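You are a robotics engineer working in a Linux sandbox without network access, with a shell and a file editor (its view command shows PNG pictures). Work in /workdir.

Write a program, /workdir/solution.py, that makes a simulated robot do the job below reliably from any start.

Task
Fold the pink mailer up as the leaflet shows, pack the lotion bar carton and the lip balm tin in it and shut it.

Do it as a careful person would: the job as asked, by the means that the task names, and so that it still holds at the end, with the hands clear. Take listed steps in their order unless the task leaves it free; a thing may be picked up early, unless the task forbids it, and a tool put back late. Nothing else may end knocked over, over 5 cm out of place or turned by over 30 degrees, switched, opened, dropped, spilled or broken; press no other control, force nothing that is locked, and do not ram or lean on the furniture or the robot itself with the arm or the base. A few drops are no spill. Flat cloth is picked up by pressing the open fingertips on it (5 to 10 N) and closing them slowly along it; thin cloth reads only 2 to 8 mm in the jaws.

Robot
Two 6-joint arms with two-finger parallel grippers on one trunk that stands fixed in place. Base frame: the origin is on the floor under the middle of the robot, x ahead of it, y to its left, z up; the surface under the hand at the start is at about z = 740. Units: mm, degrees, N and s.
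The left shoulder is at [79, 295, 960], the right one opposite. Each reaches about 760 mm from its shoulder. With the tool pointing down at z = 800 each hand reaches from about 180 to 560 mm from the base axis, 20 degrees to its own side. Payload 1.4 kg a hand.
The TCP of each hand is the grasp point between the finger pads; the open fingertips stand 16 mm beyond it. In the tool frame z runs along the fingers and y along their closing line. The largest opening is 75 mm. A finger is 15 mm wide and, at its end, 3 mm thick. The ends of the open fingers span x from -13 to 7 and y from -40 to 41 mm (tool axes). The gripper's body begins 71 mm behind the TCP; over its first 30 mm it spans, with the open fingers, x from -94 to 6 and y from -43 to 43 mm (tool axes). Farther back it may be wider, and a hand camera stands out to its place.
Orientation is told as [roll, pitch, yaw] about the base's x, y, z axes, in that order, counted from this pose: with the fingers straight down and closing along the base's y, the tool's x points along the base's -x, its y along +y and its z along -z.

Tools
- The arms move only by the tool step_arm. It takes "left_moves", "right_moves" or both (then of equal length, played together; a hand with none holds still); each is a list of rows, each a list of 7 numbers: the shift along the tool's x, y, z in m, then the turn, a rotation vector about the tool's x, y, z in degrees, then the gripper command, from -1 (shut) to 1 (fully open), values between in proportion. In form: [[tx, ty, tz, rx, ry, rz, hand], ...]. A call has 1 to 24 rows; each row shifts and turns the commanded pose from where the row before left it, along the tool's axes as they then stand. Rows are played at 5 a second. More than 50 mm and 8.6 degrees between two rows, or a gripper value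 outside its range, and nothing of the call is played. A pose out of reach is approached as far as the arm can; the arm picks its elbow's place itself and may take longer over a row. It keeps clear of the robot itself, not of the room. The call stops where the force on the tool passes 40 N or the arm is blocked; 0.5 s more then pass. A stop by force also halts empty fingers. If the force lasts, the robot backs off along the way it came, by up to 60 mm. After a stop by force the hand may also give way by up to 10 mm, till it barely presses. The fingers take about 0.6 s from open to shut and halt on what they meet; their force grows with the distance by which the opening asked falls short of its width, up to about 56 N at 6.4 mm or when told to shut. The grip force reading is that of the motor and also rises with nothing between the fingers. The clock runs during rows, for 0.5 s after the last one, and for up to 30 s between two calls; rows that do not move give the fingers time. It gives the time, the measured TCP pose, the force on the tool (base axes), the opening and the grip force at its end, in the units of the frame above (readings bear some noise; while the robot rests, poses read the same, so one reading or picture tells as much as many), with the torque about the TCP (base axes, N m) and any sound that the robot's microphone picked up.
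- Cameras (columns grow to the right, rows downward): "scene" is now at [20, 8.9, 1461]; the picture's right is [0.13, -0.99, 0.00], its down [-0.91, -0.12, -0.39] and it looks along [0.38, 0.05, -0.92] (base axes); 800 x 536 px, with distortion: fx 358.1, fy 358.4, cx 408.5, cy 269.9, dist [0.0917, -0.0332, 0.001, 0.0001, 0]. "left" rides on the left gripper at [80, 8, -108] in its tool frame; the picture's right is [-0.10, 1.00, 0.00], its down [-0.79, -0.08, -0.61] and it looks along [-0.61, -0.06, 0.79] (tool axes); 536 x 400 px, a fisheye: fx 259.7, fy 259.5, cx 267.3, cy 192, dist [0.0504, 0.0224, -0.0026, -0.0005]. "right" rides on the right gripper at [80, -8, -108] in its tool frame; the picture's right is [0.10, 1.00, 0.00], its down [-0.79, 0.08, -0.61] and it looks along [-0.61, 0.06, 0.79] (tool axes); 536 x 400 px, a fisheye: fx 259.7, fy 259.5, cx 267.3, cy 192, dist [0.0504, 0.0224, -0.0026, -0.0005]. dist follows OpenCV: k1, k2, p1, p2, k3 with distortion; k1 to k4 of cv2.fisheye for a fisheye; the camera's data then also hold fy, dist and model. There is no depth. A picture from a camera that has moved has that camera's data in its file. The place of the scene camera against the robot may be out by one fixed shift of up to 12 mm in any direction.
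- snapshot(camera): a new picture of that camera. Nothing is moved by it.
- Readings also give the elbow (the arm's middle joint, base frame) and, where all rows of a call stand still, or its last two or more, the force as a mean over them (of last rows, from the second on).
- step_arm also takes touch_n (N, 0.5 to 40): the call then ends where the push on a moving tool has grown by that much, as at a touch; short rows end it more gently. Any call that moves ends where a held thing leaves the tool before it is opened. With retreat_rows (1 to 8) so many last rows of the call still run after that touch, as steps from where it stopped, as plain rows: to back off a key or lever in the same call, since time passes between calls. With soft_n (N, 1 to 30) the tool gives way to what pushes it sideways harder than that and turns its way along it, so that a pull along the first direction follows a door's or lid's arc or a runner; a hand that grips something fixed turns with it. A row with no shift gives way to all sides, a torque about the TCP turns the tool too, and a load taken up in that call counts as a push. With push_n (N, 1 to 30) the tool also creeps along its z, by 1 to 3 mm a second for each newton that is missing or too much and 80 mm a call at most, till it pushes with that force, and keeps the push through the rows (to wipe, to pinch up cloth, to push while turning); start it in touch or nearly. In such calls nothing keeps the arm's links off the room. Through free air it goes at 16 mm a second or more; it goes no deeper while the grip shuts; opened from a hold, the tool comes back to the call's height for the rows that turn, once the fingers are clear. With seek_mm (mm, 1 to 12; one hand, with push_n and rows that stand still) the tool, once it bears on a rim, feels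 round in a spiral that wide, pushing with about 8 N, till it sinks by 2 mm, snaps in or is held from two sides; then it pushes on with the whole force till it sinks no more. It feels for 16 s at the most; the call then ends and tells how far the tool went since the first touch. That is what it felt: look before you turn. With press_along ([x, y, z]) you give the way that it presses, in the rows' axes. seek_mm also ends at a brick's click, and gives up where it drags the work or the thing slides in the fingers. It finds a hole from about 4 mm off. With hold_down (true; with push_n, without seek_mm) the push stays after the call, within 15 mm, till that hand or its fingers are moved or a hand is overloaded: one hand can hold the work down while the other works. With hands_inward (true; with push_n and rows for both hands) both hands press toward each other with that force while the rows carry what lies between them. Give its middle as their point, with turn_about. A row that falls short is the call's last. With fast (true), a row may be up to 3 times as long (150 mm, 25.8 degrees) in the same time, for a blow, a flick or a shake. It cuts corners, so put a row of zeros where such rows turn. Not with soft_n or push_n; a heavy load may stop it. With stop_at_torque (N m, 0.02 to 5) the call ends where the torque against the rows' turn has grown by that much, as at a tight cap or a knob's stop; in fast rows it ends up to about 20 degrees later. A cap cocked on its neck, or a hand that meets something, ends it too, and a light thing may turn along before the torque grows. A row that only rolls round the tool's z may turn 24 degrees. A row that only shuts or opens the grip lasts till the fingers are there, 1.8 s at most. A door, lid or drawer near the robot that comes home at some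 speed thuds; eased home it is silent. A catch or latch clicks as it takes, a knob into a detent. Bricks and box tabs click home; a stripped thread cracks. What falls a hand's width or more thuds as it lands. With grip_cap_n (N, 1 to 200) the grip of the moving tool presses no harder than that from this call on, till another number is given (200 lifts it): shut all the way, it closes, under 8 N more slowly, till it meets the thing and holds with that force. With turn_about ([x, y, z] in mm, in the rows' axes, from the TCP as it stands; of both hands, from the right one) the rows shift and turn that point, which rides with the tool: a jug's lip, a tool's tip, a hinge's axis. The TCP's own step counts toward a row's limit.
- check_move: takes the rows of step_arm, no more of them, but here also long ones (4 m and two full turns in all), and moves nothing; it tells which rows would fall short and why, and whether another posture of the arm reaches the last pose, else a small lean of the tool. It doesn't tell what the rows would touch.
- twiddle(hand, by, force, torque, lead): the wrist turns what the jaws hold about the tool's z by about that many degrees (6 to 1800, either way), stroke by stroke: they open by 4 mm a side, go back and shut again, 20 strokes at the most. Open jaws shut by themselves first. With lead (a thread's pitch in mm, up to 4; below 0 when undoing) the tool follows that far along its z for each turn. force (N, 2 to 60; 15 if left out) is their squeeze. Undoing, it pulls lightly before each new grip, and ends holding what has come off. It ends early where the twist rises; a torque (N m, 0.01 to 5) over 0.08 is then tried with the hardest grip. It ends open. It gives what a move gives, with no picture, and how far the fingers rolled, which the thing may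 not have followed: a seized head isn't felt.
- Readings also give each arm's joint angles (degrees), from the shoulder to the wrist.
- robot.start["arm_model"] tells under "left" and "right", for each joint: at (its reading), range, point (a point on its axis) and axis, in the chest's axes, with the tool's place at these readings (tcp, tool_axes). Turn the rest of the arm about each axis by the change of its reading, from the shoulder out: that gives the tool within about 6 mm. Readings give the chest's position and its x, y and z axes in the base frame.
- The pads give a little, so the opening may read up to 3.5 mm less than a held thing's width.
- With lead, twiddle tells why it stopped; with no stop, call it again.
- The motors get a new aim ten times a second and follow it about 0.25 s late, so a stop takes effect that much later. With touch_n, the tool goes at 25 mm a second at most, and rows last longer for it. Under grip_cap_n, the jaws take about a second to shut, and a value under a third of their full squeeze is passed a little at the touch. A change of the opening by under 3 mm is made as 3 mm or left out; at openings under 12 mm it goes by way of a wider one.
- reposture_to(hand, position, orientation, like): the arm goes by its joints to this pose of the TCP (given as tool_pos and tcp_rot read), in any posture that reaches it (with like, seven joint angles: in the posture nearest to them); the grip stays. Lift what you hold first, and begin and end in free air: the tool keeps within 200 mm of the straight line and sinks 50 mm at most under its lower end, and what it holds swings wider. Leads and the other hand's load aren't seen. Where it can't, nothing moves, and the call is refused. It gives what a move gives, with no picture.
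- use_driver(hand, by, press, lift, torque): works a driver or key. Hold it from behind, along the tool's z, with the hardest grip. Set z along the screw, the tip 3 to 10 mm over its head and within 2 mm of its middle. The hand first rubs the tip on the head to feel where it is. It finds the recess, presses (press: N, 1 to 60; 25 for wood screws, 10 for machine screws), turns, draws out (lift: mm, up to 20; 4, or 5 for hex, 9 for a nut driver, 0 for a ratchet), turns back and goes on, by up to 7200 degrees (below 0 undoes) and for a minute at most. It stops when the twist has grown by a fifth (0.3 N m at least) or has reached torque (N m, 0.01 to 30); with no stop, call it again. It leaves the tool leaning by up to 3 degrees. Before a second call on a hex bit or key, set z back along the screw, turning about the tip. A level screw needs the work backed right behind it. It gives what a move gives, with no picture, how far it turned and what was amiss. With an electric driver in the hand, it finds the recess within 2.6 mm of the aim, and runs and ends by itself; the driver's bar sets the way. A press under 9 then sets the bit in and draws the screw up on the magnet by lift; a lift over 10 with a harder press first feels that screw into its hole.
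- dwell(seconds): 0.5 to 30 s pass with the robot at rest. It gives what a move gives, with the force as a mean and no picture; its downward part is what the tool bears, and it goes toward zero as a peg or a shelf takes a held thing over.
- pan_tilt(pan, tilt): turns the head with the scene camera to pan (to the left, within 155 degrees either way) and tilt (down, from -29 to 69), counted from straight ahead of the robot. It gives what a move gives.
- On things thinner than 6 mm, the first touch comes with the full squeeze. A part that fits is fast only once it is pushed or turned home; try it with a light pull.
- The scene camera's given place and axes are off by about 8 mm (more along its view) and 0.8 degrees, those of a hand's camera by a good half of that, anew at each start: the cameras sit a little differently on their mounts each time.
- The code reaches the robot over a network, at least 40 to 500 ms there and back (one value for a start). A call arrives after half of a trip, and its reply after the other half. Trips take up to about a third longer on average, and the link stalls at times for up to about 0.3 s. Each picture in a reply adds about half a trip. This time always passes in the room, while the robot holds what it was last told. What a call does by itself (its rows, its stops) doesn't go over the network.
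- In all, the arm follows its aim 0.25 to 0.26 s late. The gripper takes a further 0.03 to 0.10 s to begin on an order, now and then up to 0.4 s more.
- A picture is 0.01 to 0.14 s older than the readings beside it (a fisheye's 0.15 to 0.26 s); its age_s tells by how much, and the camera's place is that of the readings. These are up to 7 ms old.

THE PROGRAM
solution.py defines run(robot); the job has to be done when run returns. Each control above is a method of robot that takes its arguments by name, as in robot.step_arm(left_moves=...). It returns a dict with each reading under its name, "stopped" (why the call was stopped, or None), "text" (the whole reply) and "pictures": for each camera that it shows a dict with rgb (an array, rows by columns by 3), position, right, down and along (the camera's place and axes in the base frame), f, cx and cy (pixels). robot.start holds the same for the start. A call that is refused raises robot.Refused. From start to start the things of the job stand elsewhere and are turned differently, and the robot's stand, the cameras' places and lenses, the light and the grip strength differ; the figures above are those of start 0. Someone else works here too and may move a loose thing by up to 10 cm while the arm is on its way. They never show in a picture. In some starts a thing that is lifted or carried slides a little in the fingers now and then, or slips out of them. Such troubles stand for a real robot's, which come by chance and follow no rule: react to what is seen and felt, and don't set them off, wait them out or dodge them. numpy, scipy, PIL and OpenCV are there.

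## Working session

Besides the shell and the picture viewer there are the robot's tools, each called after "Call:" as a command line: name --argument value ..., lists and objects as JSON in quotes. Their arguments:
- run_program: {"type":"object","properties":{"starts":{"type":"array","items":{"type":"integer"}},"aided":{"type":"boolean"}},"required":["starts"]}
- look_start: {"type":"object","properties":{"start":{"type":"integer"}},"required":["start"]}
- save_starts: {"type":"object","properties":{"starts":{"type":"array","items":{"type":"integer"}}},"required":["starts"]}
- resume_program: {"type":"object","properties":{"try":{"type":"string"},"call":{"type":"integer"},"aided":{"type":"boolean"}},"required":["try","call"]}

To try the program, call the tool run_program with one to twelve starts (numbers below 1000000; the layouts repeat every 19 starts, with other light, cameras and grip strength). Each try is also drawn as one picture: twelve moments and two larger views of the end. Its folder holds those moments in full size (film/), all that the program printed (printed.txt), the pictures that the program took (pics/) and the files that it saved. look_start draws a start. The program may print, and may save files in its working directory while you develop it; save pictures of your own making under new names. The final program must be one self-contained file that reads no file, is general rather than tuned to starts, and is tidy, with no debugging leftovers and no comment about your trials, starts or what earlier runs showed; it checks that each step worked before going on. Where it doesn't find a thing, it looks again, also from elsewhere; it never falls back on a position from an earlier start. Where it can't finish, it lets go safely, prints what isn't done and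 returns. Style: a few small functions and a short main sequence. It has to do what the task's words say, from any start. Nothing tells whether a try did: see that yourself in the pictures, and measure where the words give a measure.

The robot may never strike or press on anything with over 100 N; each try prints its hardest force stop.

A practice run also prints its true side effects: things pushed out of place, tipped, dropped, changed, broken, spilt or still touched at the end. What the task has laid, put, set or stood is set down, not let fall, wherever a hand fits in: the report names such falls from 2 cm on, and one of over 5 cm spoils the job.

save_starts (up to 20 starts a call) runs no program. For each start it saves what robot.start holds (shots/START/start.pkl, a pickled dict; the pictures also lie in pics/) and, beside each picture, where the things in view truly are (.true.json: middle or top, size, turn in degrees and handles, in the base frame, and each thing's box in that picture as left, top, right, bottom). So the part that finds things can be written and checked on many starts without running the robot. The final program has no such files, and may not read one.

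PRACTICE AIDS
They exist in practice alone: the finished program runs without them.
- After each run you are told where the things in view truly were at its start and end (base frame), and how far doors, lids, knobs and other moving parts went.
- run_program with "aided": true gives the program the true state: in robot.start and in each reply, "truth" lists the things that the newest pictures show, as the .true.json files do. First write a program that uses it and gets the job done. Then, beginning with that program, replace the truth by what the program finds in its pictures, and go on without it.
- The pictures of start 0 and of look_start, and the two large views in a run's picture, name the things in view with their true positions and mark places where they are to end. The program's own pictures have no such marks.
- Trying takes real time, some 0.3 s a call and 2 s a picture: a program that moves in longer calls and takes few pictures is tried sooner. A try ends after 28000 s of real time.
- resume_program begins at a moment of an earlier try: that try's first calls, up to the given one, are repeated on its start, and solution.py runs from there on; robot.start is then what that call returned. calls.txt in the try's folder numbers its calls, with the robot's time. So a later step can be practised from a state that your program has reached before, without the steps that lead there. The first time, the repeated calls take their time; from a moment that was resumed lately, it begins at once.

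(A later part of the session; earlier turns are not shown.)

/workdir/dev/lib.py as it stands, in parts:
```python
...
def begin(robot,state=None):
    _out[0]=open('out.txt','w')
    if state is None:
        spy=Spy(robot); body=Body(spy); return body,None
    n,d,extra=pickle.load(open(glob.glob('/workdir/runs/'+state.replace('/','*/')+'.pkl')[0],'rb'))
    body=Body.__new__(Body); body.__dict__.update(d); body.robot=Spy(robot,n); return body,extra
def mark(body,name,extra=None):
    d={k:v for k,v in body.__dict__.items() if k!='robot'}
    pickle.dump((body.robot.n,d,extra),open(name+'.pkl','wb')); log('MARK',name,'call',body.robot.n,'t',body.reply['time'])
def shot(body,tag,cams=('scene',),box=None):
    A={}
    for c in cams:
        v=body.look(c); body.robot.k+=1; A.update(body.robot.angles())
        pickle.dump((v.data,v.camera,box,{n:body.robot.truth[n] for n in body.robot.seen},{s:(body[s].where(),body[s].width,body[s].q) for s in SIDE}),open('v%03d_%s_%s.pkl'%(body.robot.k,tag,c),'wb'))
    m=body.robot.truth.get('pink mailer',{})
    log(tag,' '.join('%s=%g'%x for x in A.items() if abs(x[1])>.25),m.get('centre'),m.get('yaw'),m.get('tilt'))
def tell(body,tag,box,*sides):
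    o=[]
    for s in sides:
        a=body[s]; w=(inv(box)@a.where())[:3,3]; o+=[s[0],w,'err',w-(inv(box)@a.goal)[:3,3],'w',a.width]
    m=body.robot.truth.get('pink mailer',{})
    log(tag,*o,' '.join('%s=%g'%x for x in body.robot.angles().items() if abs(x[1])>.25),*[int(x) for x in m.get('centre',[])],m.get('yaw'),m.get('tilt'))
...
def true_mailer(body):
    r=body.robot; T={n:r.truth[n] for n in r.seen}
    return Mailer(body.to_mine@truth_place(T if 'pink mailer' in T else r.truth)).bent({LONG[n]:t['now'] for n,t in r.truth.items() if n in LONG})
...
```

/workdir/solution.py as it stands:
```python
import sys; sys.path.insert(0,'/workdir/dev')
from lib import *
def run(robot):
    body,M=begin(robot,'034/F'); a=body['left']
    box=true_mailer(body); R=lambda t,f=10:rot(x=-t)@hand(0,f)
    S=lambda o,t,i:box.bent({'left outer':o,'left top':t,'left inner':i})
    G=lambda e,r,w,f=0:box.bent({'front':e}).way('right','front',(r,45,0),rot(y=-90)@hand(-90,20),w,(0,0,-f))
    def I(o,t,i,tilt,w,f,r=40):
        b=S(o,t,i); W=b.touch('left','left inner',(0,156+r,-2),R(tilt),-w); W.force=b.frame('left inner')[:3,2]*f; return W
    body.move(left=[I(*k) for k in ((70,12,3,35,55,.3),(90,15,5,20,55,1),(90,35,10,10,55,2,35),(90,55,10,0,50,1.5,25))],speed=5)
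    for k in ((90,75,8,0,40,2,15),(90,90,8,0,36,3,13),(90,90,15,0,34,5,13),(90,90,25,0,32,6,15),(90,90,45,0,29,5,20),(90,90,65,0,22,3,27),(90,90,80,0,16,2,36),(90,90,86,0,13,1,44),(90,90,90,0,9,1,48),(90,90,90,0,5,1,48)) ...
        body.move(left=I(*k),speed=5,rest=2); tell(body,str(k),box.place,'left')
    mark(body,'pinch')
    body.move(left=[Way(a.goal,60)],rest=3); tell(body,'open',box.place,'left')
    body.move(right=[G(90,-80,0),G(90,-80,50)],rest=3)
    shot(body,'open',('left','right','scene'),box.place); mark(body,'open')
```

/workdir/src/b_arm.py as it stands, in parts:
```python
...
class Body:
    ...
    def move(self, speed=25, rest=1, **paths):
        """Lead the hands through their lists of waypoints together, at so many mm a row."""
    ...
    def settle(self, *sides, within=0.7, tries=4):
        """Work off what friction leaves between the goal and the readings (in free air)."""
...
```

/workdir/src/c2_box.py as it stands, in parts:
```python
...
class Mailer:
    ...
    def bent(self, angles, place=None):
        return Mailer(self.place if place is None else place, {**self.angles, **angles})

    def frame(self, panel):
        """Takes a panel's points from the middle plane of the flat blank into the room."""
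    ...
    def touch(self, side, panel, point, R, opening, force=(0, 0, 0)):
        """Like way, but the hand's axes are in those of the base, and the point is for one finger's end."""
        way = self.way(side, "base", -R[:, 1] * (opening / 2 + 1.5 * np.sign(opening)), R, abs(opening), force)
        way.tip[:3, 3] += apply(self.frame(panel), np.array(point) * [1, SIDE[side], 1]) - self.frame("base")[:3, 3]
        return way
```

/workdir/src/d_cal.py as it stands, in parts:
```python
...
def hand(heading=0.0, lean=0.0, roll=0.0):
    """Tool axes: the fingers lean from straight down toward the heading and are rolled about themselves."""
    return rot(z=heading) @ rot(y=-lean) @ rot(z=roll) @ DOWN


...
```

```bash
cd /workdir; cat src/c_view.py; cat dev/preview.py; cat dev/sheet.py; ls runs; ls runs/036_start3 runs/036_start3/*/ | head -60
```

```text
# ---------------------------------------------------------------- pictures

def camera_pose(data):
    axes = np.array([data["right"], data["down"], data["along"]]).T
    return pose(data["position"], Rotation.from_matrix(axes).as_matrix())


class View:
    """A picture with its lens and the pose of its camera."""

    def __init__(self, data, camera):
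        self.data, self.camera = data, camera
        self.rgb = cv2.GaussianBlur(np.asarray(data["rgb"], np.float32), (0, 0), 0.8)
        self.pink = (self.rgb[..., 0] - self.rgb[..., 1]) / (self.rgb[..., 0] + 25)
        self.light = self.rgb.max(-1)

    def project(self, points, camera=None):
        x, y, z = np.moveaxis(apply(inv(self.camera if camera is None else camera), points), -1, 0)
        k = self.data["dist"]
        if self.data["model"] == "fisheye":
            r = np.hypot(x, y) + 1e-9
            t = np.arctan2(r, z)
            s = t * np.polyval([k[3], k[2], k[1], k[0], 1], np.minimum(t * t, 2.6)) / r
            a, b = x * s, y * s
        else:
            x, y = x / z, y / z
            r2 = x * x + y * y
            s = np.polyval([k[4], k[1], k[0], 1], np.minimum(r2, 2.5))
            a = x * s + 2 * k[2] * x * y + k[3] * (r2 + 2 * x * x)
            b = y * s + 2 * k[3] * x * y + k[2] * (r2 + 2 * y * y)
        return np.stack([self.data["f"] * a + self.data["cx"], self.data["fy"] * b + self.data["cy"]], -1)


def sample(image, pixels):
    return map_coordinates(image, [pixels[..., 1], pixels[..., 0]], order=1, cval=np.nan)


# Half of the flat blank's outline. x runs from the front wall to the lid, y to the left.
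OUTLINE = [
    [(268, 0), (268, 53), (266.5, 60.7), (262.1, 67.1), (255.7, 71.5), (248, 73), (214, 73)],
    [(206.5, 79), (186.5, 130.5), (157, 130.5), (147, 124), (138, 116.5), (126.5, 104), (118.5, 92), (115, 82)],
    [(111, 87), (109, 109), (94.5, 133.5), (60, 133.5)], [(53.5, 137), (53.5, 148)],
    [(49.5, 152), (46.5, 215.5), (12, 215.5)], [(-12, 215.5), (-46.5, 215.5), (-49.5, 152)],
    [(-53.5, 148), (-53.5, 137)], [(-60, 133.5), (-94.5, 133.5), (-109, 109), (-111, 87)],
    [(-112, 84), (-112, 13)]]


def outline_points():
    """Points along the flat blank's edge and their outward normals."""
    points, normals = [], []
    for line in map(np.array, OUTLINE):
        for a, b in zip(line, line[1:]):
            count, along = max(1, int(norm(b - a) / 5)), unit(b - a)
            for t in (np.arange(count) + 0.5) / count:
                for s in (1, -1):
                    points.append([*(a + t * (b - a)) * [1, s], 2.5])
                    normals.append([along[1], -s * along[0], 0])
    return np.array(points), np.array(normals)


def outline_edges(view, blank, reach):
    """Where the picture shows the flat blank's edge: model points, their pixels, the edge's normals there."""
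    points, normals = outline_points()
    at, out, along = (view.project(apply(blank, points + d)) for d in (0, normals, np.cross([0, 0, 1], normals)))
    across = unit((along - at)[:, ::-1] * [1, -1])
    across *= np.sign((across * (out - at)).sum(1))[:, None]
    steps = np.arange(-reach - 3, reach + 3.1, 0.5)
    lines = at[:, None] + across[:, None] * steps[:, None]
    pink, light = sample(view.pink, lines), np.nan_to_num(sample(view.light, lines))
    clear = np.minimum(light[:, :-12], light[:, 12:]) > 0.4 * np.percentile(light, 85)
    drop = np.nan_to_num((pink[:, 3:-9] - pink[:, 9:-3]) * clear)
    near = abs(np.arange(drop.shape[1]) - drop.argmax(1)[:, None]) < 6
    weights = np.maximum(drop - 0.5 * drop.max(1)[:, None], 0) * near
    shift = weights @ steps[6:-6] / (weights.sum(1) + 1e-9)
    seen = drop.max(1) > 0.035
    return apply(blank, points[seen]), (at + across * shift[:, None])[seen], across[seen]


def edge_misses(view, edges, camera):
    points, pixels, across = edges
    return ((view.project(points, camera) - pixels) * across).sum(1)


def lock_on_blank(view, blank, reaches=(40, 25, 15, 8, 4, 3)):
    """Correct the view's camera pose by the flat blank's outline; gives the edges, or None if they don't fit."""
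    for reach in reaches:
        edges = outline_edges(view, blank, reach)
        fit = least_squares(lambda x: np.r_[edge_misses(view, edges, view.camera @ twist(x)), 0.05 * x],
                            np.zeros(6), loss="cauchy", f_scale=reach / 5)
        view.camera = view.camera @ twist(fit.x)
    return edges if (abs(fit.fun[:-6]) < 0.7).sum() > max(50, 0.6 * len(edges[0])) else None


def top_view(view, height, x=(130, 800), y=(-560, 560), step=2.0):
    """The picture as a map of the level plane at this height, and the place of each of its cells."""
    grid = np.stack(np.meshgrid(np.arange(*x, step), np.arange(*y, step), [height], indexing="ij"), -1)[:, :, 0]
    pixels = view.project(grid).astype(np.float32)
    return cv2.remap(view.rgb, pixels[..., 0], pixels[..., 1], cv2.INTER_LINEAR), grid


def find_blank(view):
    """Pose of the flat blank in a scene picture, or None."""
    image, grid = top_view(view, TABLE + 3, x=(-120, 900), y=(-600, 600), step=4.0)
    pink = np.clip((image[..., 0] - image[..., 1]) / (image[..., 0] + 25), 0, 0.25)
    half = np.concatenate(OUTLINE)
    shape = np.r_[half, half[::-1] * [1, -1]]
    best = 0.5, None
    for yaw in range(-180, 180, 3):
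        stencil = np.zeros((141, 141), np.float32)
        corners = shape @ rot(z=yaw)[:2, :2].T / 4 + 70
        cv2.fillPoly(stencil, [np.round(corners[:, ::-1] * 16).astype(np.int32)], 1, shift=4)
        _, score, _, (col, row) = cv2.minMaxLoc(cv2.matchTemplate(pink, stencil, cv2.TM_CCOEFF_NORMED))
        if score > best[0]:
            best = score, pose([*grid[row + 70, col + 70, :2], TABLE], rot(z=yaw))
    blank = best[1]
    if blank is None:
        return None
    for reach in (8, 4, 3):
        points, pixels, across = outline_edges(view, blank, reach)
        local = apply(inv(blank), points)
        fit = least_squares(lambda x: edge_misses(view, (apply(blank @ slide(x), local), pixels, across), None),
                            np.zeros(3), loss="cauchy", f_scale=reach / 3)
        blank = blank @ slide(fit.x)
    return blank


def slide(x):
    """A shift and a turn on the table."""
    return pose([x[0], x[1], 0], rot(z=x[2]))


FINGER_ENDS = np.array([[6.5, -38.4, 16], [6.5, 38.4, 16]])


def finger_end_pixels(views, mount):
    """Where a hand's camera shows the ends of its open fingers."""
    image = np.percentile([v.rgb[..., 0] for v in views], 70, axis=0)
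    found = []
    for end in FINGER_ENDS:
        at, behind = views[0].project([end, end - [4, 0, 20]], mount)
        along = unit(at - behind)
        across = along[::-1] * [-1, 1]
        a, b = np.meshgrid(np.arange(-45, 35, 0.25), np.arange(-35, 35, 0.25), indexing="ij")
        patch = sample(image, at + a[..., None] * along + b[..., None] * across)
        dark = patch < np.percentile(patch, [2, 65]).mean()
        labels = cv2.connectedComponents(dark.astype(np.uint8))[1]
        finger = labels == np.bincount(labels[0][dark[0]]).argmax()
        top = a[finger & (finger.sum(1) >= 8)[:, None]].max()
        found.append(at + top * along + b[finger & (a > top - 5)].mean() * across)
    return np.array(found)
"""offline kinematic preview with clearance report"""
import sys; sys.path.insert(0,'/workdir/dev')
import lib, kin
from lib import *
from scipy.spatial import cKDTree
SEC=np.array([(16,-3,7,2.5),(0,-19,6.5,5),(-20,-43,6.5,12),(-45,-75,6.5,27),(-62,-94,6.5,30),(-71,-94,6.5,30)],float)
def _finger():
    P=[]
    for z in np.r_[np.arange(16,-20,-3.),np.arange(-20,-72,-5.)]:
        a,b,t=[np.interp(-z,-SEC[:,0],SEC[:,i]) for i in (1,2,3)]
        for x in np.linspace(a,b,int((b-a)/4)+2):
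            tt=2.5+(t-2.5)*min(1,(x-a)/(b-a)*2+.3)
            P+=[(x,0,z),(x,tt,z)]
        P+=[(b,y,z) for y in np.arange(0,t,4)]
    return np.array(P)
def _box(lo,hi,d=5):
    g=np.stack(np.meshgrid(*[np.linspace(a,b,int((b-a)/d)+2) for a,b in zip(lo,hi)],indexing='ij'),-1).reshape(-1,3)
    return g[((abs(g-lo)<1e-6)|(abs(g-hi)<1e-6)).any(1)]
def _caps(a,b,r):
    a,b=np.array(a,float),np.array(b,float); d=unit(b-a); u=unit(np.cross(d,[.3,.5,.8])); v=np.cross(d,u); L=norm(b-a)
    return np.array([a+d*t+(u*np.cos(p)+v*np.sin(p))*np.sqrt(max(0,r*r-(t-np.clip(t,0,L))**2)) for t in np.arange(-r+2,L+r,10) for p in np.arange(0,6.28,.35)])
FING=_finger(); BODY=np.r_[_box([-94,-43,-101],[6,43,-71]),_caps([-44,0,-110],[-44,0,-166],33)]
CAM=np.r_[_box([64,-8,-124],[96,24,-92]),_box([6,0,-108],[66,16,-95])]
def parts(side,T,w):
    s=SIDE[side]; f=FING+[0,w/2,0]; f=np.r_[f,f*[1,-1,1]]
    o={'tip':apply(T,f[f[:,2]>-8]),'finger':apply(T,f[f[:,2]<=-8]),'body':apply(T,BODY),'cam':apply(T,CAM*[1,s,1])}
    q=inverse(side,T)
    if not np.isnan(q).any():
        a,b,c,wr=kin.fk(side,q,True)[1]; o['arm']=np.r_[_caps(c,wr,36),_caps(b,c,36)]
    return o
def panel_dist(box,name,P):
    L=apply(inv(box.frame(name)),P); o=np.array(PANELS[name][2],float)
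    m=(abs(L[:,2])<40)&(L[:,:2]>o.min(0)-40).all(1)&(L[:,:2]<o.max(0)+40).all(1)
    if not m.any(): return 40
    L=L[m]; e=np.roll(o,-1,0)-o; r=L[:,None,:2]-o; t=np.clip((r*e).sum(-1)/(e*e).sum(-1),0,1); d=norm(r-t[...,None]*e,axis=-1).min(1)
    ins=(((o[:,1]>L[:,1:2])!=(np.roll(o,-1,0)[:,1]>L[:,1:2]))&(r[...,0]<e[:,0]*r[...,1]/(e[:,1]+1e-9))).sum(1)%2==1
    dist=np.where(ins,abs(L[:,2]),np.hypot(d,L[:,2]))-1.5
    cut=ins&(abs(L[:,2])<1.0)
    return -d[cut].max() if cut.any() else dist.min()
class Fake:
    Refused=Exception; n=0; k=0; truth={}; seen=set()
    def __init__(s): s.start=pickle.load(open('/workdir/shots/3/start.pkl','rb'))
    def angles(s): return {}
class Preview(Body):
    def __init__(s):
        super().__init__(Fake()); s.box=None; s.worst={}; s.frames=[]; s.reply={'time':0}; s.quiet=False; s.total={}
        for side,a in s.arms.items():
            a.errors=a.errors*0; a.goal=parked(side)@pose(TIP); a.sent=parked(side); a.q=a.joints_for(a.goal); a.cmd=a.sent
            def row(tip,force,opening,trim=0,a=a):
                try: a.cmd=Arm.row(a,tip,force,opening,trim)
                except Failed: s.note(a.side[0]+' REACH',-99,0); a.goal,a.force,a.opening=tip,force,opening; return a.cmd
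                s.check(a); return a.cmd
            a.row=row; a.where=lambda a=a:a.goal
        PV[0]=s
    def note(s,k,v,lim):
        if v<lim: s.worst[k]=min(s.worst.get(k,99),v)
    def check(s,a):
        c=a.side[0]; o=s[OTHER[a.side]]; q=a.joints_for(a.goal); qc=q+a.give(q,a.force)
        for j in range(6): s.note('%s J%d'%(c,j+1),min(min(q[j],qc[j])-(LIMITS[j,0] if j!=2 else 20),LIMITS[j,1]-max(q[j],qc[j])),10)
        P=parts(a.side,a.goal@pose(-TIP),a.opening); C=np.concatenate(list(parts(a.side,a.cmd,a.opening).values())); A=np.concatenate(list(P.values()))
        for k in ('finger','body','cam'): s.note(c+' '+k+'/table',P[k][:,2].min()-TABLE,10)
        for tag,X in (('',A),('*',C)): s.note(c+' plate'+tag,np.hypot(np.maximum(X[:,0]-158,0),np.maximum(abs(X[:,2]-883)-10,0)).min(),35)
        for tag,X,T in (('',A,o.goal@pose(-TIP)),('*',C,o.cmd)):
            s.note('hands'+tag,cKDTree(X[::2]).query(np.concatenate(list(parts(o.side,T,o.opening).values()))[::2],distance_upper_bound=70)[0].min(),55)
        s.note('far',-A[A[:,2]<1000,0].max() if (A[:,2]<1000).any() else 0,-570)
        if s.box is not None:
            for arm in (a,o):
                PP=P if arm is a else parts(o.side,o.goal@pose(-TIP),o.opening)
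                for k,X in PP.items():
                    for n in PANELS: s.note('%s %s/%s'%(arm.side[0],k,n),panel_dist(s.box,n,X),{'tip':-1,'finger':0}.get(k,8))
    def play(s,aims,**k):
        for side in aims[0]:
            a=s[side]; q=a.joints_for(a.goal); a.sent=a.cmd; a.width=max(a.opening,3)
            if not np.isnan(q).any(): a.q=q
    def settle(s,*a,**k): pass
    def report(s,tag):
        if not s.quiet: print('%-14s'%str(tag),', '.join('%s %d'%x for x in s.worst.items()))
        for k,v in s.worst.items(): s.total[k]=min(v,s.total.get(k,99))
        s.worst={}; s.frames.append((str(tag),s.box,{k:(a.goal,a.opening) for k,a in s.arms.items()}))
    def draw(s,pat='',views=((-140,30),),cols=4,path='/tmp/p.png'):
        import re; from scipy.spatial import ConvexHull
        o=[]
        for tag,box,hands in s.frames:
            if not re.search(pat,tag): continue
            for az,el in views:
                im=np.full((300,400,3),255,np.uint8); V=np.array([[-sin(az),cos(az),0],[cos(az)*sin(el),sin(az)*sin(el),-cos(el)],[cos(az)*cos(el),sin(az)*cos(el),sin(el)]]); c=box.place[:3,3]+[0,0,80]
                P=[];C=[]
                for n,(_,_,ol) in PANELS.items():
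                    ol=np.array(ol,float); m=np.zeros((600,600),np.uint8); cv2.fillPoly(m,[np.int32(ol+300)],1); cv2.polylines(m,[np.int32(ol+300)],True,2); y,x=np.nonzero(m)
                    F=box.frame(n); P.append(apply(F,np.c_[x-300,y-300,0*x])); C.append(np.where(m[y,x][:,None]==2,[90,0,0],np.array([255,170,190])*(.65+.35*abs(F[:3,2]@[.3,.5,.81]))))
                for side,(T,w) in hands.items():
                    for k,X in parts(side,T@pose(-TIP),w).items():
                        for d in ((0,0),(1.2,0),(0,1.2),(1.2,1.2)): P.append(X+V[0]*d[0]+V[1]*d[1]); C.append(np.tile({'tip':[255,0,0],'finger':[0,0,0],'body':[90,90,160],'cam':[0,150,0],'arm':[170,170,170]}[k],(len(X),1)))
                P=(np.concatenate(P)-c)@V.T; C=np.concatenate(C); i=np.argsort(P[:,2]); u=np.int32(P[i,:2]*.8+[200,150]); m=(u>=0).all(1)&(u<[400,300]).all(1); im[u[m,1],u[m,0]]=C[i][m]
                cv2.putText(im,tag,(3,14),0,.5,(0,0,255),1); o.append(im)
        while len(o)%cols: o.append(o[0]*0)
        cv2.imwrite(path,np.vstack([np.hstack(o[i:i+cols]) for i in range(0,len(o),cols)])[...,::-1])
PV=[None]
_way=Mailer.way
def way(self,*a,**k):
    w=_way(self,*a,**k); w.box=self.bent({}); return w
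Mailer.way=way
_tow=Way.toward
def toward(self,other,t):
    b=getattr(other,'box',None); s=PV[0]
    if b is not None:
        if not hasattr(self,'box'): self.box=s.box or b
        a=self.box; s.box=Mailer(between(a.place,b.place,t),{k:a.angles[k]*(1-t)+b.angles[k]*t for k in a.angles})
    return _tow(self,other,t)
Way.toward=toward
"""sheet.py RUN [pattern] [cols]: contact sheet of saved views"""
import sys; sys.path.insert(0,'/workdir/dev')
from lib import *
import re
d=glob.glob('/workdir/runs/%s*'%sys.argv[1])[0]; pat=sys.argv[2] if len(sys.argv)>2 else ''; cols=int(sys.argv[3]) if len(sys.argv)>3 else 4
o=[]; W,H=(400,300) if cols>3 else (536,400)
for f in sorted(glob.glob(d+'/v*.pkl')):
    if not re.search(pat,os.path.basename(f)): continue
    data,cam,box,*_=pickle.load(open(f,'rb')); im=data['rgb']
    if 'scene' in f:
        x,y=View(data,cam).project(apply(box,[20,0,40]) if box is not None else [400,0,780]).astype(int); im=im[max(0,y-90):y+90,x-120:x+120]
    im=cv2.resize(im,(W,H),interpolation=cv2.INTER_CUBIC); cv2.putText(im,os.path.basename(f)[1:-4],(3,14),0,.5,(0,0,255),1); o.append(im)
while len(o)%cols: o.append(o[0]*0)
cv2.imwrite('/tmp/a.png',np.vstack([np.hstack(o[i:i+cols]) for i in range(0,len(o),cols)])[...,::-1])
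002_start3
003_start1
003_start3
004_start3
005_start3
006_start3
007_start3
008_start3
009_start3
010_start3
011_start3
012_start3
013_start3
014_start3
015_start3
016_start3
017_start3
018_start3
019_start3
020_start3
021_start3
022_start3
023_start3
024_start3
025_start3
026_start3
027_start3
028_start3
029_start3
030_start3
031_start3
032_start3
033_start3
034_start3
035_start3
036_start3
runs/036_start3:
calls.txt
film
film.png
open.pkl
out.txt
pics
pinch.pkl
printed.txt
solution.py
v001_open_left.pkl
v002_open_right.pkl
v003_open_scene.pkl

runs/036_start3/film/:
00_508s.png
01_508s.png
02_536s.png
03_536s.png
04_536s.png
05_536s.png
06_557s.png
07_557s.png
08_557s.png
09_557s.png
10_557s.png
11_557s.png

runs/036_start3/pics/:
286_left.json
286_left.png
287_right.json
287_right.png
288_scene.json
288_scene.png
```

View /workdir/start0/pics/000_scene.png

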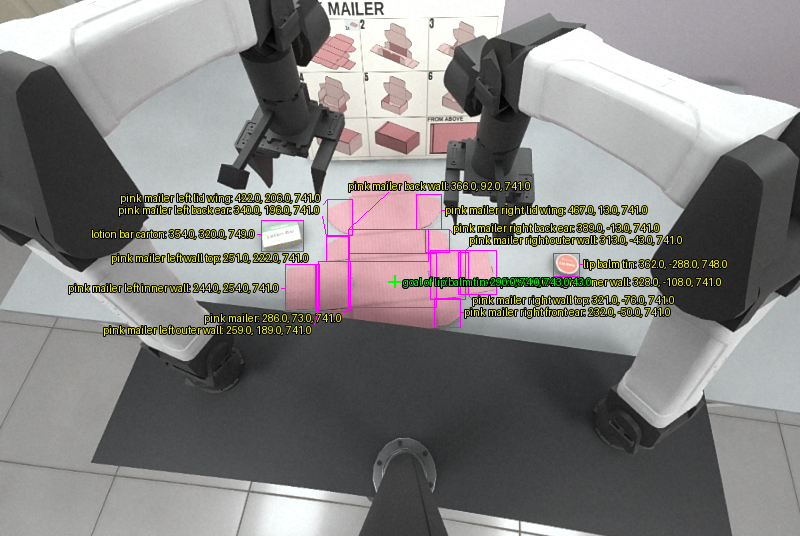

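```bash
cd /workdir; cat runs/034_start3/solution.py; cut -c1-200 runs/034_start3/out.txt; cut -c1-200 runs/036_start3/out.txt; ls runs/034_start3 runs/035_start3; python dev/sheet.py 034 '' 3
```

```text
import sys; sys.path.insert(0,'/workdir/dev')
from lib import *
def run(robot):
    body,M=begin(robot,'029/up'); a=body['left']
    box=true_mailer(body); R=lambda t,f=10:rot(x=-t)@hand(0,f)
    S=lambda o,t,i:box.bent({'left outer':o,'left top':t,'left inner':i})
    body.move(left=[S(42,9,1).touch('left','left outer',(25,150,-5),R(35),60),S(42,9,1).touch('left','left inner',(10,240,-5),R(35),60),S(42,9,1).touch('left','left inner',(0,240,-12),R(50),-55),S(42,9,1).touch('left','left inner',(0,196,-10),R(50),-55)],speed=12); tell(body,'behind',box.place,'left')
    let_go(body,'right',100)
    G=lambda e,r,w,f=0:box.bent({'front':e}).way('right','front',(r,45,0),rot(y=-90)@hand(-90,20),w,(0,0,-f))
    body.move(right=[G(77,-140,30),G(77,-80,30)],speed=12); body.settle('right')
    body.move(right=[G(77,-80,0)],rest=3); body.move(right=[G(77,-80,0,16),G(92,-80,0,16)],speed=3,rest=2); tell(body,'F',box.place,'right')
    box=true_mailer(body); mark(body,'F')
    def I(o,t,i,tilt,w,f,r=40):
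        b=S(o,t,i); W=b.touch('left','left inner',(0,156+r,-2),R(tilt),-w); W.force=b.frame('left inner')[:3,2]*f; return W
    body.move(left=[I(*k) for k in ((70,12,3,35,55,.3),(90,15,5,20,55,1),(90,35,10,10,55,2),(90,60,10,0,55,1.5))],speed=5)
    for k in ((90,85,10,0,55,1.5),(90,90,25,0,50,2.5),(90,90,45,0,40,2.5),(90,90,65,0,26,1.5,44),(90,90,80,0,17,0,48),(90,90,86,0,13,0,50),(90,90,90,0,9,0,50)):
        body.move(left=I(*k),speed=5,rest=2); tell(body,str(k),box.place,'left','right')
    mark(body,'pinch'); log(body.reply['text'][-300:])
    body.move(left=[Way(a.goal,60)],rest=3); tell(body,'open',box.place,'left')
    body.move(right=[G(90,-80,0),G(90,-80,50)],rest=3)
    shot(body,'open',('left','right','scene'),box.place); mark(body,'open')
behind l [ -0.9 193.5  50.6] err [-0.9  4.5 -0. ] w 56.6 F=77.4 Lfe=82.2 Lo=43.4 Lt=9.5 Li=1.3 Rfe=-1.2 376 43 741 -94.0 0
F r [-53.5 -43.9  29.9] err [-2.9  1.1 -0. ] w 2.2 F=92.4 Lfe=87.6 Lo=41.4 Lt=9.5 Li=1.3 Rfe=-1.2 376 43 742 -94.0 0
MARK F call 218 t 530.5
(90, 85, 10, 0, 55, 1.5) l [-0.1 73.2 65.8] err [-0.1  2.5  4.2] w 56.6 r [-53.2 -43.8  29.9] err [-2.7  1.1 -0. ] w 2.2 F=92.6 Lfe=89.8 Lo=90.3 Lt=65.9 Li=27.1 Rfe=-1.2 376 43 741 -94.0 0
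(90, 90, 25, 0, 50, 2.5) l [ 0.8 75.8 50.9] err [0.8 4.8 3.5] w 50.6 r [-53.9 -43.9  29.9] err [-3.4  1.   0. ] w 2.4 F=91.5 Lfe=89.5 Lo=90 Lt=68.2 Li=49.8 Rfe=-1.2 376 43 741 -94.0 0
(90, 90, 45, 0, 40, 2.5) l [ 0.1 79.5 36.1] err [0.1 6.1 0.4] w 40.2 r [-53.9 -43.9  29.9] err [-3.4  1.   0. ] w 2.4 F=91.4 Lfe=89.5 Lo=90 Lt=68.5 Li=75.4 Rfe=-1.2 376 43 741 -94.0 0
(90, 90, 65, 0, 26, 1.5, 44) l [ 1.3 77.4 27.5] err [1.3 1.7 3.9] w 26.6 r [-53.9 -43.9  29.9] err [-3.4  1.   0. ] w 2.4 F=91.4 Lfe=89.5 Lo=89.9 Lt=69 Li=87.6 Rfe=-1.2 376 43 741 -94.0 0
(90, 90, 80, 0, 17, 0, 48) l [ 1.9 82.1 20.8] err [1.9 0.9 5.1] w 17.0 r [-53.9 -43.9  29.9] err [-3.4  1.   0. ] w 2.4 F=91.4 Lfe=89.5 Lo=89.8 Lt=68.8 Li=101.8 Rfe=-1.2 376 43 741 -94.0 0
(90, 90, 86, 0, 13, 0, 50) l [ 2.  83.8 17.7] err [ 2.  -0.2  4.8] w 13.0 r [-53.9 -43.9  29.9] err [-3.4  1.   0. ] w 2.4 F=91.4 Lfe=89.5 Lo=89.9 Lt=68.8 Li=106.8 Rfe=-1.2 376 43 741 -94.0 0
(90, 90, 90, 0, 9, 0, 50) l [ 2.1 85.7 17.3] err [2.1 0.2 4.7] w 9.1 r [-53.9 -44.   29.9] err [-3.4  0.8  0. ] w 2.4 F=91.4 Lfe=89.5 Lo=90 Lt=68.8 Li=111.2 Rfe=-1.2 376 43 741 -94.0 0
MARK pinch call 227 t 548.8
.4
right_joint angles: [48.4, 32.0, 0.0, 109.2, 20.8, 75.8, -36.2]
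right_elbow: [166.0, -180.0, 1184.0]
left joints allow a turn about the tool's z of: [150.0, -90.0]
chest position: [-0.2, 0.0, 959.9]
chest axes: [[1.0, 0.0, 0.0003], [0.0, 1.0, 0.0], [-0.0003, 0.0, 1.0]]
head pan, tilt: [0.1, 62.0]
open l [ 2.8 85.4 17.1] err [ 2.8 -0.1  4.5] w 60.3 F=91.5 Lfe=89.4 Lo=88.7 Lt=61.9 Li=89.7 Rfe=-1.2 376 43 741 -94.0 0
open F=90 Lfe=89.3 Lo=87.4 Lt=60 Li=90.7 Rfe=-1.2 [375.0, 43.0, 741.0] -94.0 0
MARK open call 232 t 554.1
(90, 75, 8, 0, 40, 2, 15) l [ 1.3 84.1 71.2] err [ 1.3 -4.7  3.2] w 40.0 F=92.6 Lfe=89.4 Lo=87.5 Lt=72.6 Li=10.6 Rfe=-1.2 376 43 741 -94.0 0
(90, 90, 8, 0, 36, 3, 13) l [ 1.6 86.2 66.7] err [ 1.6 -1.8  4.1] w 37.1 F=92.6 Lfe=89.2 Lo=83.7 Lt=83.1 Li=12.3 Rfe=-1.2 376 43 741 -94.0 0
(90, 90, 15, 0, 34, 5, 13) l [ 2.  85.2 66.6] err [ 2.  -2.   5.6] w 34.2 F=92.6 Lfe=89.2 Lo=83.7 Lt=82.7 Li=13.6 Rfe=-1.2 376 43 741 -94.0 0
(90, 90, 25, 0, 32, 6, 15) l [ 2.1 84.1 66.7] err [ 2.1 -0.6  8.7] w 31.4 F=92.6 Lfe=89.2 Lo=83.7 Lt=82.7 Li=13.7 Rfe=-1.2 376 43 741 -94.0 0
(90, 90, 45, 0, 29, 5, 20) l [ 2.5 82.8 66.9] err [ 2.5  0.7 17.1] w 28.5 F=92.7 Lfe=89.2 Lo=83.7 Lt=82.7 Li=13.7 Rfe=-1.2 376 43 741 -94.0 0
(90, 90, 65, 0, 22, 3, 27) l [ 2.4 81.6 67.4] err [ 2.4  0.7 28.4] w 22.2 F=92.7 Lfe=89.2 Lo=83.7 Lt=82.8 Li=13.6 Rfe=-1.2 376 43 741 -94.0 0
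(90, 90, 80, 0, 16, 2, 36) l [ 1.7 80.  67.9] err [ 1.7 -2.8 40.4] w 17.4 F=92.7 Lfe=89.2 Lo=83.7 Lt=83.1 Li=13.2 Rfe=-1.2 376 43 741 -94.0 0
(90, 90, 86, 0, 13, 1, 44) l [ 1.8 80.8 68.4] err [ 1.8 -3.7 49.5] w 13.8 F=92.7 Lfe=89.2 Lo=83.6 Lt=83.7 Li=11.8 Rfe=-1.2 376 43 741 -94.0 0
(90, 90, 90, 0, 9, 1, 48) l [ 0.6 82.  66.1] err [ 0.6 -3.5 51.5] w 11.0 F=92.7 Lfe=89.2 Lo=83.7 Lt=83.7 Li=11.7 Rfe=-1.2 376 43 741 -94.0 0
(90, 90, 90, 0, 5, 1, 48) l [ 1.9 83.5 66.9] err [ 1.9 -0.  52.3] w 5.0 F=92.7 Lfe=89.3 Lo=84 Lt=83.8 Li=11 Rfe=-1.2 376 43 741 -94.0 0
MARK pinch call 230 t 551.6
open l [ 2.2 99.1 67.9] err [ 2.2 15.6 53.3] w 58.9 F=92.7 Lfe=89.2 Lo=83.6 Lt=82.8 Li=13.7 Rfe=-1.2 376 43 741 -94.0 0
open F=92.6 Lfe=89.3 Lo=84.2 Lt=82.6 Li=13.3 Rfe=-1.2 [376.0, 43.0, 741.0] -94.0 0
MARK open call 235 t 556.5
runs/034_start3:
F.pkl
calls.txt
film
film.png
open.pkl
out.txt
pics
pinch.pkl
printed.txt
solution.py
v001_open_left.pkl
v002_open_right.pkl
v003_open_scene.pkl

runs/035_start3:
calls.txt
film
film.png
open.pkl
out.txt
pics
printed.txt
solution.py
v001_open_left.pkl
v002_open_right.pkl
v003_open_scene.pkl
```

View /tmp/a.png

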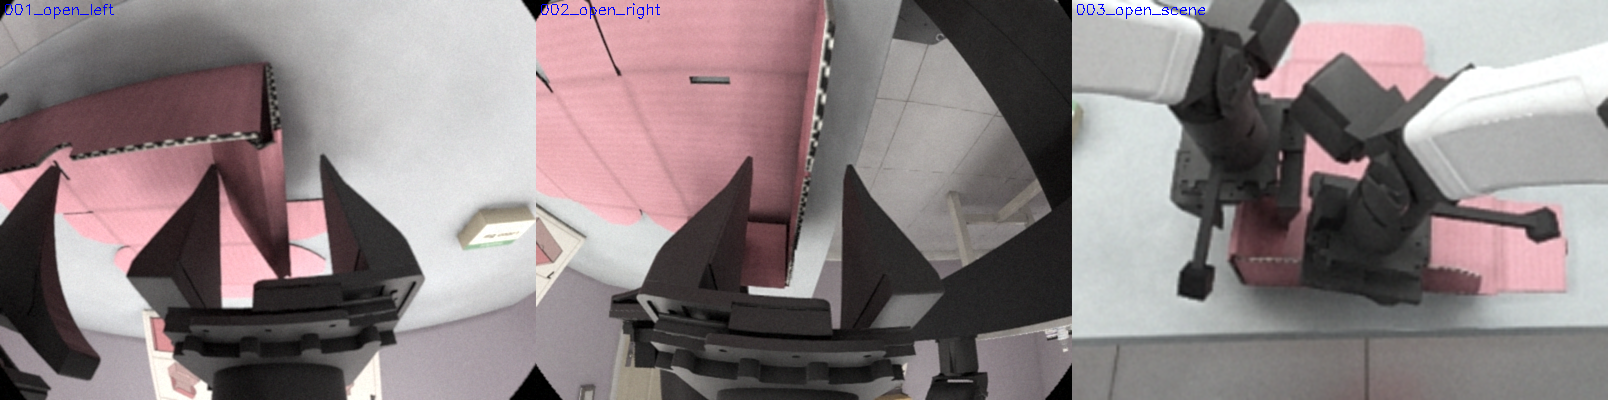

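```bash
cd /workdir; cat runs/035_start3/solution.py; cut -c1-220 runs/035_start3/out.txt; python - <<'E'
import json,glob
T=json.load(open(glob.glob('/workdir/shots/3/pics/*scene*.true.json')[0]))
print({k:v for k,v in T.items() if k!='things'})
for t in T['things']:
    if 'right' not in t['name']: print(t)
E
```

```text
import sys; sys.path.insert(0,'/workdir/dev')
from lib import *
def run(robot):
    body,M=begin(robot,'034/pinch'); a=body['left']
    box=true_mailer(body); R=hand(0,10)
    W=lambda z,w,f=0:box.touch('left','base',(0,91.4,z),R,w,(0,0,-f))
    def T(t): tell(body,t,box.place,'left'); log('     grip',body.reply['left_gripper_force'])
    for k in ((16,9),(16,5),(16,.01),(16,30),(45,30),(45,12),(45,9),(35,9,3),(25,9,6),(20,9,12),(20,9,20),(20,5,20),(20,5,0),(20,30)):
        body.move(left=W(*k),speed=4,rest=2); T(str(k))
    shot(body,'open',('left','right','scene'),box.place); mark(body,'open')
(16, 9) l [ 1.9 85.9 18. ] err [1.9 0.5 0.5] w 9.1 F=91.4 Lfe=89.5 Lo=90 Lt=68.3 Li=111.6 Rfe=-1.2 376 43 741 -94.0 0
     grip 5.7
(16, 5) l [ 1.3 85.2 17.9] err [ 1.3 -2.2  0.4] w 8.6 F=91.4 Lfe=89.5 Lo=90 Lt=67.9 Li=112.1 Rfe=-1.2 376 43 741 -94.0 0
     grip 33.0
(16, 0.01) l [ 1.2 84.9 18. ] err [ 1.2 -5.   0.5] w 8.6 F=91.4 Lfe=89.5 Lo=90.1 Lt=67.6 Li=112.4 Rfe=-1.2 376 43 741 -94.0 0
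     grip 33.4
(16, 30) l [ 1.2 76.9 19.5] err [1.2 2.  2. ] w 29.8 F=91.5 Lfe=89.4 Lo=89 Lt=61.9 Li=95.1 Rfe=-1.2 376 43 741 -94.0 0
     grip 0.5
(45, 30) l [-0.2 78.4 45.1] err [-0.2  3.5 -1.4] w 29.8 F=91.5 Lfe=89.4 Lo=88.1 Lt=56.9 Li=83 Rfe=-1.2 376 43 741 -94.0 0
     grip 0.1
(45, 12) l [-0.7 84.4 44.8] err [-0.7  0.5 -1.7] w 10.4 F=91.5 Lfe=89.8 Lo=90.3 Lt=58.3 Li=116.8 Rfe=-1.2 376 43 741 -94.0 0
     grip 1.7
(45, 9) l [-0.3 86.  45.5] err [-0.3  0.6 -1. ] w 9.0 F=91.5 Lfe=90 Lo=90.4 Lt=58.6 Li=120 Rfe=-1.2 376 42 741 -94.0 0
     grip 8.1
(35, 9, 3) l [-0.4 86.3 45.3] err [-0.4  0.9  8.8] w 9.0 F=91.5 Lfe=90 Lo=90.4 Lt=58.9 Li=119.9 Rfe=-1.2 376 42 741 -94.0 0
     grip 8.0
(25, 9, 6) l [ 1.3 86.8 36.7] err [ 1.3  1.4 10.2] w 9.1 F=91.5 Lfe=89.9 Lo=90.4 Lt=60.1 Li=119.4 Rfe=-1.2 376 42 741 -94.0 0
     grip 9.4
  STOP stopped in row 1 (left hand): the held thing left the tool; the commanded pose is now the measured one
(20, 9, 12) l [ 1.6 85.1 21.8] err [ 1.6 -0.3  0.3] w 9.3 F=91.4 Lfe=89.8 Lo=90.3 Lt=61.8 Li=117.9 Rfe=-1.2 376 43 742 -94.0 0
     grip 10.3
(20, 9, 20) l [ 1.9 86.4  8.3] err [  1.9   1.  -13.2] w 9.3 F=91.4 Lfe=89.8 Lo=90.3 Lt=62.7 Li=117 Rfe=-1.2 377 43 742 -93.0 0
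     grip 10.3
(20, 5, 20) l [ 1.3 86.   7.5] err [  1.3  -1.4 -14. ] w 8.5 F=91.4 Lfe=89.8 Lo=90.3 Lt=63 Li=116.9 Rfe=-1.2 377 43 742 -93.0 0
     grip 32.2
(20, 5, 0) l [ 0.3 86.   7.5] err [  0.3  -1.4 -14. ] w 8.5 F=91.4 Lfe=89.8 Lo=90.3 Lt=62.9 Li=116.9 Rfe=-1.2 377 43 742 -93.0 0
     grip 32.1
(20, 30) l [-1.2 77.2 17. ] err [-1.2  2.3 -4.5] w 29.9 F=91.5 Lfe=89.4 Lo=89 Lt=57 Li=101.2 Rfe=-1.2 377 44 742 -93.0 0
     grip 1.3
open F=91.5 Lfe=89.4 Lo=89 Lt=57 Li=101.2 Rfe=-1.2 [377.0, 44.0, 742.0] -93.0 0
MARK open call 245 t 574.0
{'time_s': 0.0}
{'name': 'pink mailer', 'centre': [383.0, 40.0, 741.0], 'size': [176.0, 103.0, 3.0], 'yaw': -87.0, 'tilt': 0, 'foot_top_z': [740.0, 743.0], 'box': [348, 261, 431, 306]}
{'name': 'lotion bar carton', 'centre': [511.0, 355.0, 749.0], 'size': [78.0, 48.0, 19.0], 'yaw': -98.0, 'tilt': 0, 'foot_top_z': [740.0, 759.0], 'box': [233, 214, 276, 241]}
{'name': 'pink mailer inside', 'top': [387.0, 40.0, 743.0], 'size': [132.0, 76.0], 'yaw': -87.0}
{'name': 'lip balm tin', 'centre': [510.0, -287.0, 748.0], 'size': [47.0, 47.0, 17.0], 'yaw': -111.0, 'tilt': 0, 'foot_top_z': [740.0, 757.0], 'box': [523, 225, 546, 246]}
{'name': 'pink mailer left inner wall', 'centre': [375.0, 225.0, 741.0], 'handles': [[373.0, 248.0, 741.0]], 'moves': 'turns', 'axis': [1.0, 0.05, 0.0], 'pivot': [376.0, 196.0, 741.0], 'now': -0.0, 'shut_open': [90.0, 0.0], 'box': [287, 264, 320, 305]}
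{'name': 'pink mailer left wall top', 'centre': [376.0, 192.0, 741.0], 'moves': 'turns', 'axis': [1.0, 0.05, 0.0], 'pivot': [376.0, 189.0, 741.0], 'now': -0.0, 'shut_open': [90.0, 0.0], 'box': [315, 264, 323, 305]}
```

```bash
cd /workdir; cat > solution.py <<'E'
import sys; sys.path.insert(0,'/workdir/dev')
from lib import *
def run(robot):
    body,M=begin(robot,'034/F'); a=body['left']
    box=true_mailer(body); R=lambda t,f=10:rot(x=-t)@hand(0,f)
    S=lambda o,t,i:box.bent({'left outer':o,'left top':t,'left inner':i})
    G=lambda e,r,w,f=0:box.bent({'front':e}).way('right','front',(r,45,0),rot(y=-90)@hand(-90,20),w,(0,0,-f))
    def I(o,t,i,tilt,w,f,r=40):
        b=S(o,t,i); W=b.touch('left','left inner',(0,156+r,-2),R(tilt),-w); W.force=b.frame('left inner')[:3,2]*f; return W
    body.move(right=[G(85,-80,0,16)],speed=3,rest=2); tell(body,'F',box.place,'right')
    body.move(left=[I(*k) for k in ((70,12,3,35,55,.3),(90,15,5,20,55,1),(90,35,10,10,55,2,35),(90,55,10,0,50,1.5,25))],speed=5)
    for k in ((90,75,8,0,40,2,18),(90,90,8,0,36,3,16),(90,90,15,0,34,5,16),(90,90,25,0,32,6,17),(90,90,45,0,29,5,20),(90,90,65,0,22,3,27),(90,90,80,0,16,2,36),(90,90,86,0,13,1,44),(90,90,90,0,9,1,48),(90,90,90,0,5,1,48)):
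        body.move(left=I(*k),speed=5,rest=2); tell(body,str(k),box.place,'left')
    mark(body,'pinch')
    body.move(left=[Way(a.goal,60)],rest=3); tell(body,'open',box.place,'left')
    body.move(right=[G(85,-80,0),G(85,-80,50)],rest=3)
    shot(body,'open',('left','right','scene'),box.place); mark(body,'open')
E
```

```text
(no output)
```

Call:
resume_program --try "034_start3" --call 218 --aided true

```text
start 3: the program ran to its end; ended at 560 s after 18 calls; force stops 0; side effects: mailer left inner is still touched; picture: runs/037_start3/film.png
truly, at the start (base frame, mm): pink mailer middle [383.0, 40.0, 741.0], turned -87.0 degrees; lotion bar carton middle [511.0, 355.0, 749.0], turned -98.0 degrees; pink mailer inside top [387.0, 40.0, 743.0], turned -87.0 degrees; lip balm tin middle [510.0, -287.0, 748.0], turned -111.0 degrees; pink mailer right inner wall middle [392.0, -146.0, 741.0], turned to -0.0 degrees (shut 90.0, open 0.0); pink mailer left inner wall middle [375.0, 225.0, 741.0], turned to -0.0 degrees (shut 90.0, open 0.0); pink mailer right wall top middle [390.0, -113.0, 741.0], turned to -0.0 degrees (shut 90.0, open 0.0); pink mailer left wall top middle [376.0, 192.0, 741.0], turned to -0.0 degrees (shut 90.0, open 0.0); pink mailer right front ear middle [308.0, -72.0, 741.0], turned to -0.0 degrees (shut 90.0, open 0.0); pink mailer right outer wall middle [389.0, -79.0, 741.0], turned to -0.0 degrees (shut 90.0, open 0.0)
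truly, at the end (base frame, mm): pink mailer middle [374.0, 43.0, 741.0], turned -93.0 degrees; lotion bar carton middle [511.0, 355.0, 749.0], turned -98.0 degrees; pink mailer inside top [378.0, 43.0, 743.0], turned -93.0 degrees; pink mailer left outer wall middle [379.0, 133.0, 772.0], turned to 87.7 degrees (shut 90.0, open 0.0); pink mailer left inner wall middle [378.0, 110.0, 779.0], turned to 68.3 degrees (shut 90.0, open 0.0); pink mailer left wall top middle [379.0, 130.0, 803.0], turned to 79.8 degrees (shut 90.0, open 0.0); pink mailer left front ear middle [347.0, 130.0, 772.0], turned to 89.1 degrees (shut 90.0, open 0.0); pink mailer front wall middle [320.0, 46.0, 772.0], turned to 84.8 degrees (shut 90.0, open 0.0); pink mailer right front ear middle [314.0, -61.0, 770.0], turned to -1.2 degrees (shut 90.0, open 0.0); pink mailer left back ear middle [461.0, 146.0, 742.0], turned to 0.1 degrees (shut 90.0, open 0.0); pink mailer right outer wall middle [368.0, -76.0, 742.0], turned to 0.7 degrees (shut 90.0, open 0.0); pink mailer back wall middle [456.0, 39.0, 742.0], turned to 0.0 degrees (shut 90.0, open 0.0); pink mailer right wall top middle [366.0, -110.0, 742.0], turned to -0.0 degrees (shut 90.0, open 0.0); pink mailer right inner wall middle [364.0, -142.0, 743.0], turned to -0.0 degrees (shut 90.0, open 0.0); pink mailer right back ear middle [449.0, -69.0, 742.0], turned to 0.1 degrees (shut 90.0, open 0.0); pink mailer left lid wing middle [542.0, 133.0, 742.0], turned to 0.0 degrees (shut 90.0, open 0.0)
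truly, parts that move: pink mailer right inner wall turns from 90 (shut) to 0 (open) degrees: -0 at the start, -0 to -0 on the way, -0 at the end; pink mailer left inner wall turns from 90 (shut) to 0 (open) degrees: -0 at the start, -0 to 87 on the way, 68.3 at the end; pink mailer right wall top turns from 90 (shut) to 0 (open) degrees: -0 at the start, -0 to -0 on the way, -0 at the end; pink mailer left wall top turns from 90 (shut) to 0 (open) degrees: -0 at the start, -0 to 94.8 on the way, 79.8 at the end; pink mailer right front ear turns from 90 (shut) to 0 (open) degrees: -0 at the start, -1.2 to -0 on the way, -1.2 at the end; pink mailer right outer wall turns from 90 (shut) to 0 (open) degrees: -0 at the start, -0 to 0.8 on the way, 0.7 at the end; pink mailer front wall turns from 90 (shut) to 0 (open) degrees: 92.4 at the start, 84.8 to 92.4 on the way, 84.8 at the end; pink mailer left outer wall turns from 90 (shut) to 0 (open) degrees: 41.4 at the start, 41.4 to 90.4 on the way, 87.7 at the end
```

```bash
cd /workdir; cut -c1-200 $(ls -d runs/* | tail -1)/out.txt
```

```text
F r [-57.5 -43.5  30.2] err [-3.4  1.5  0.4] w 2.2 F=85 Lfe=82.2 Lo=41.4 Lt=9.5 Li=1.3 Rfe=-1.2 375 43 742 -93.0 0
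(90, 75, 8, 0, 40, 2, 18) l [ 1.7 83.2 71.3] err [ 1.7 -2.6  3. ] w 40.0 F=84.9 Lfe=89.2 Lo=88.3 Lt=71.9 Li=10.5 Rfe=-1.2 375 43 741 -93.0 0
(90, 90, 8, 0, 36, 3, 16) l [ 1.6 87.1 63.5] err [1.6 2.  1.3] w 37.0 F=84.9 Lfe=88.1 Lo=82.1 Lt=91.9 Li=10.7 Rfe=-1.2 375 43 741 -93.0 0
(90, 90, 15, 0, 34, 5, 16) l [ 1.9 86.1 63.3] err [1.9 1.8 3.1] w 34.1 F=84.9 Lfe=88.2 Lo=82.3 Lt=91.2 Li=12.9 Rfe=-1.2 375 43 741 -93.0 0
(90, 90, 25, 0, 32, 6, 17) l [ 2.5 85.9 62.4] err [2.5 3.  5.3] w 31.4 F=85 Lfe=88.2 Lo=82.5 Lt=89.1 Li=18 Rfe=-1.2 375 43 741 -93.0 0
(90, 90, 45, 0, 29, 5, 20) l [ 2.4 85.1 60.8] err [ 2.4  3.  11. ] w 29.1 F=85.1 Lfe=88.3 Lo=83.1 Lt=84.2 Li=29.3 Rfe=-1.2 375 43 741 -93.0 0
(90, 90, 65, 0, 22, 3, 27) l [ 1.5 86.  41. ] err [1.5 5.2 2.1] w 21.6 F=85 Lfe=89.3 Lo=89 Lt=94.8 Li=66.7 Rfe=-1.2 Ro=0.7 375 43 742 -93.0 0
(90, 90, 80, 0, 16, 2, 36) l [ 1.2 82.2 38.6] err [ 1.2 -0.6 11.1] w 17.0 F=84.9 Lfe=89.3 Lo=89 Lt=92.6 Li=70.4 Rfe=-1.2 Ro=0.7 374 43 741 -93.0 0
(90, 90, 86, 0, 13, 1, 44) l [ 1.2 82.7 39.1] err [ 1.2 -1.8 20.2] w 15.8 F=84.9 Lfe=89.3 Lo=89.3 Lt=88.3 Li=76.1 Rfe=-1.2 Ro=0.7 374 43 741 -93.0 0
(90, 90, 90, 0, 9, 1, 48) l [ 2.  85.5 39.5] err [ 2.   0.  24.9] w 14.2 F=84.8 Lfe=89.3 Lo=89.2 Lt=82 Li=85.5 Rfe=-1.2 Ro=0.8 374 43 741 -93.0 0
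(90, 90, 90, 0, 5, 1, 48) l [ 1.1 83.6 39.2] err [ 1.1  0.1 24.6] w 14.1 F=84.8 Lfe=89.4 Lo=89.5 Lt=80.7 Li=87 Rfe=-1.2 Ro=0.8 374 43 741 -93.0 0
MARK pinch call 231 t 553.8
open l [ 3.8 82.4 18.6] err [ 3.8 -1.1  4. ] w 59.8 F=84.8 Lfe=89.1 Lo=87.7 Lt=80 Li=68.4 Rfe=-1.2 Ro=0.8 374 43 742 -93.0 0
open F=84.8 Lfe=89.1 Lo=87.7 Lt=79.8 Li=68.3 Rfe=-1.2 Ro=0.7 [374.0, 43.0, 741.0] -93.0 0
MARK open call 236 t 558.9
```

```bash
cd /workdir; cat > solution.py <<'E'
import sys; sys.path.insert(0,'/workdir/dev')
from lib import *
def run(robot):
    body,M=begin(robot,'037/open'); a=body['left']
    box=true_mailer(body); R=hand(0,10)
    W=lambda z,w,f=0:box.touch('left','base',(0,91.4,z),R,w,(0,0,-f))
    def T(t): tell(body,t+' g%s'%body.reply['left_gripper_force'],box.place,'left')
    for k in ((11,50),(11,30),(11,22),(11,16),(11,12),(11,8),(11,.01),(11,30)):
        body.move(left=W(*k),speed=4,rest=2); T(str(k))
    shot(body,'open',('left','right'),box.place); mark(body,'open')
    P=lambda z,f=0:box.way('left','base',(0,83.5,z),R,0,(0,0,-f))
    body.move(left=[W(80,30),P(80),P(66)],speed=10); body.settle('left')
    for f in (0,3,6,10,15,20,26):
        body.move(left=P(62.4,f),speed=4,rest=2); T('press %d'%f)
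    body.move(left=[P(62),P(90)]); T('up')
    shot(body,'pressed',('left','right'),box.place); mark(body,'pressed')
E
```

```text
(no output)
```

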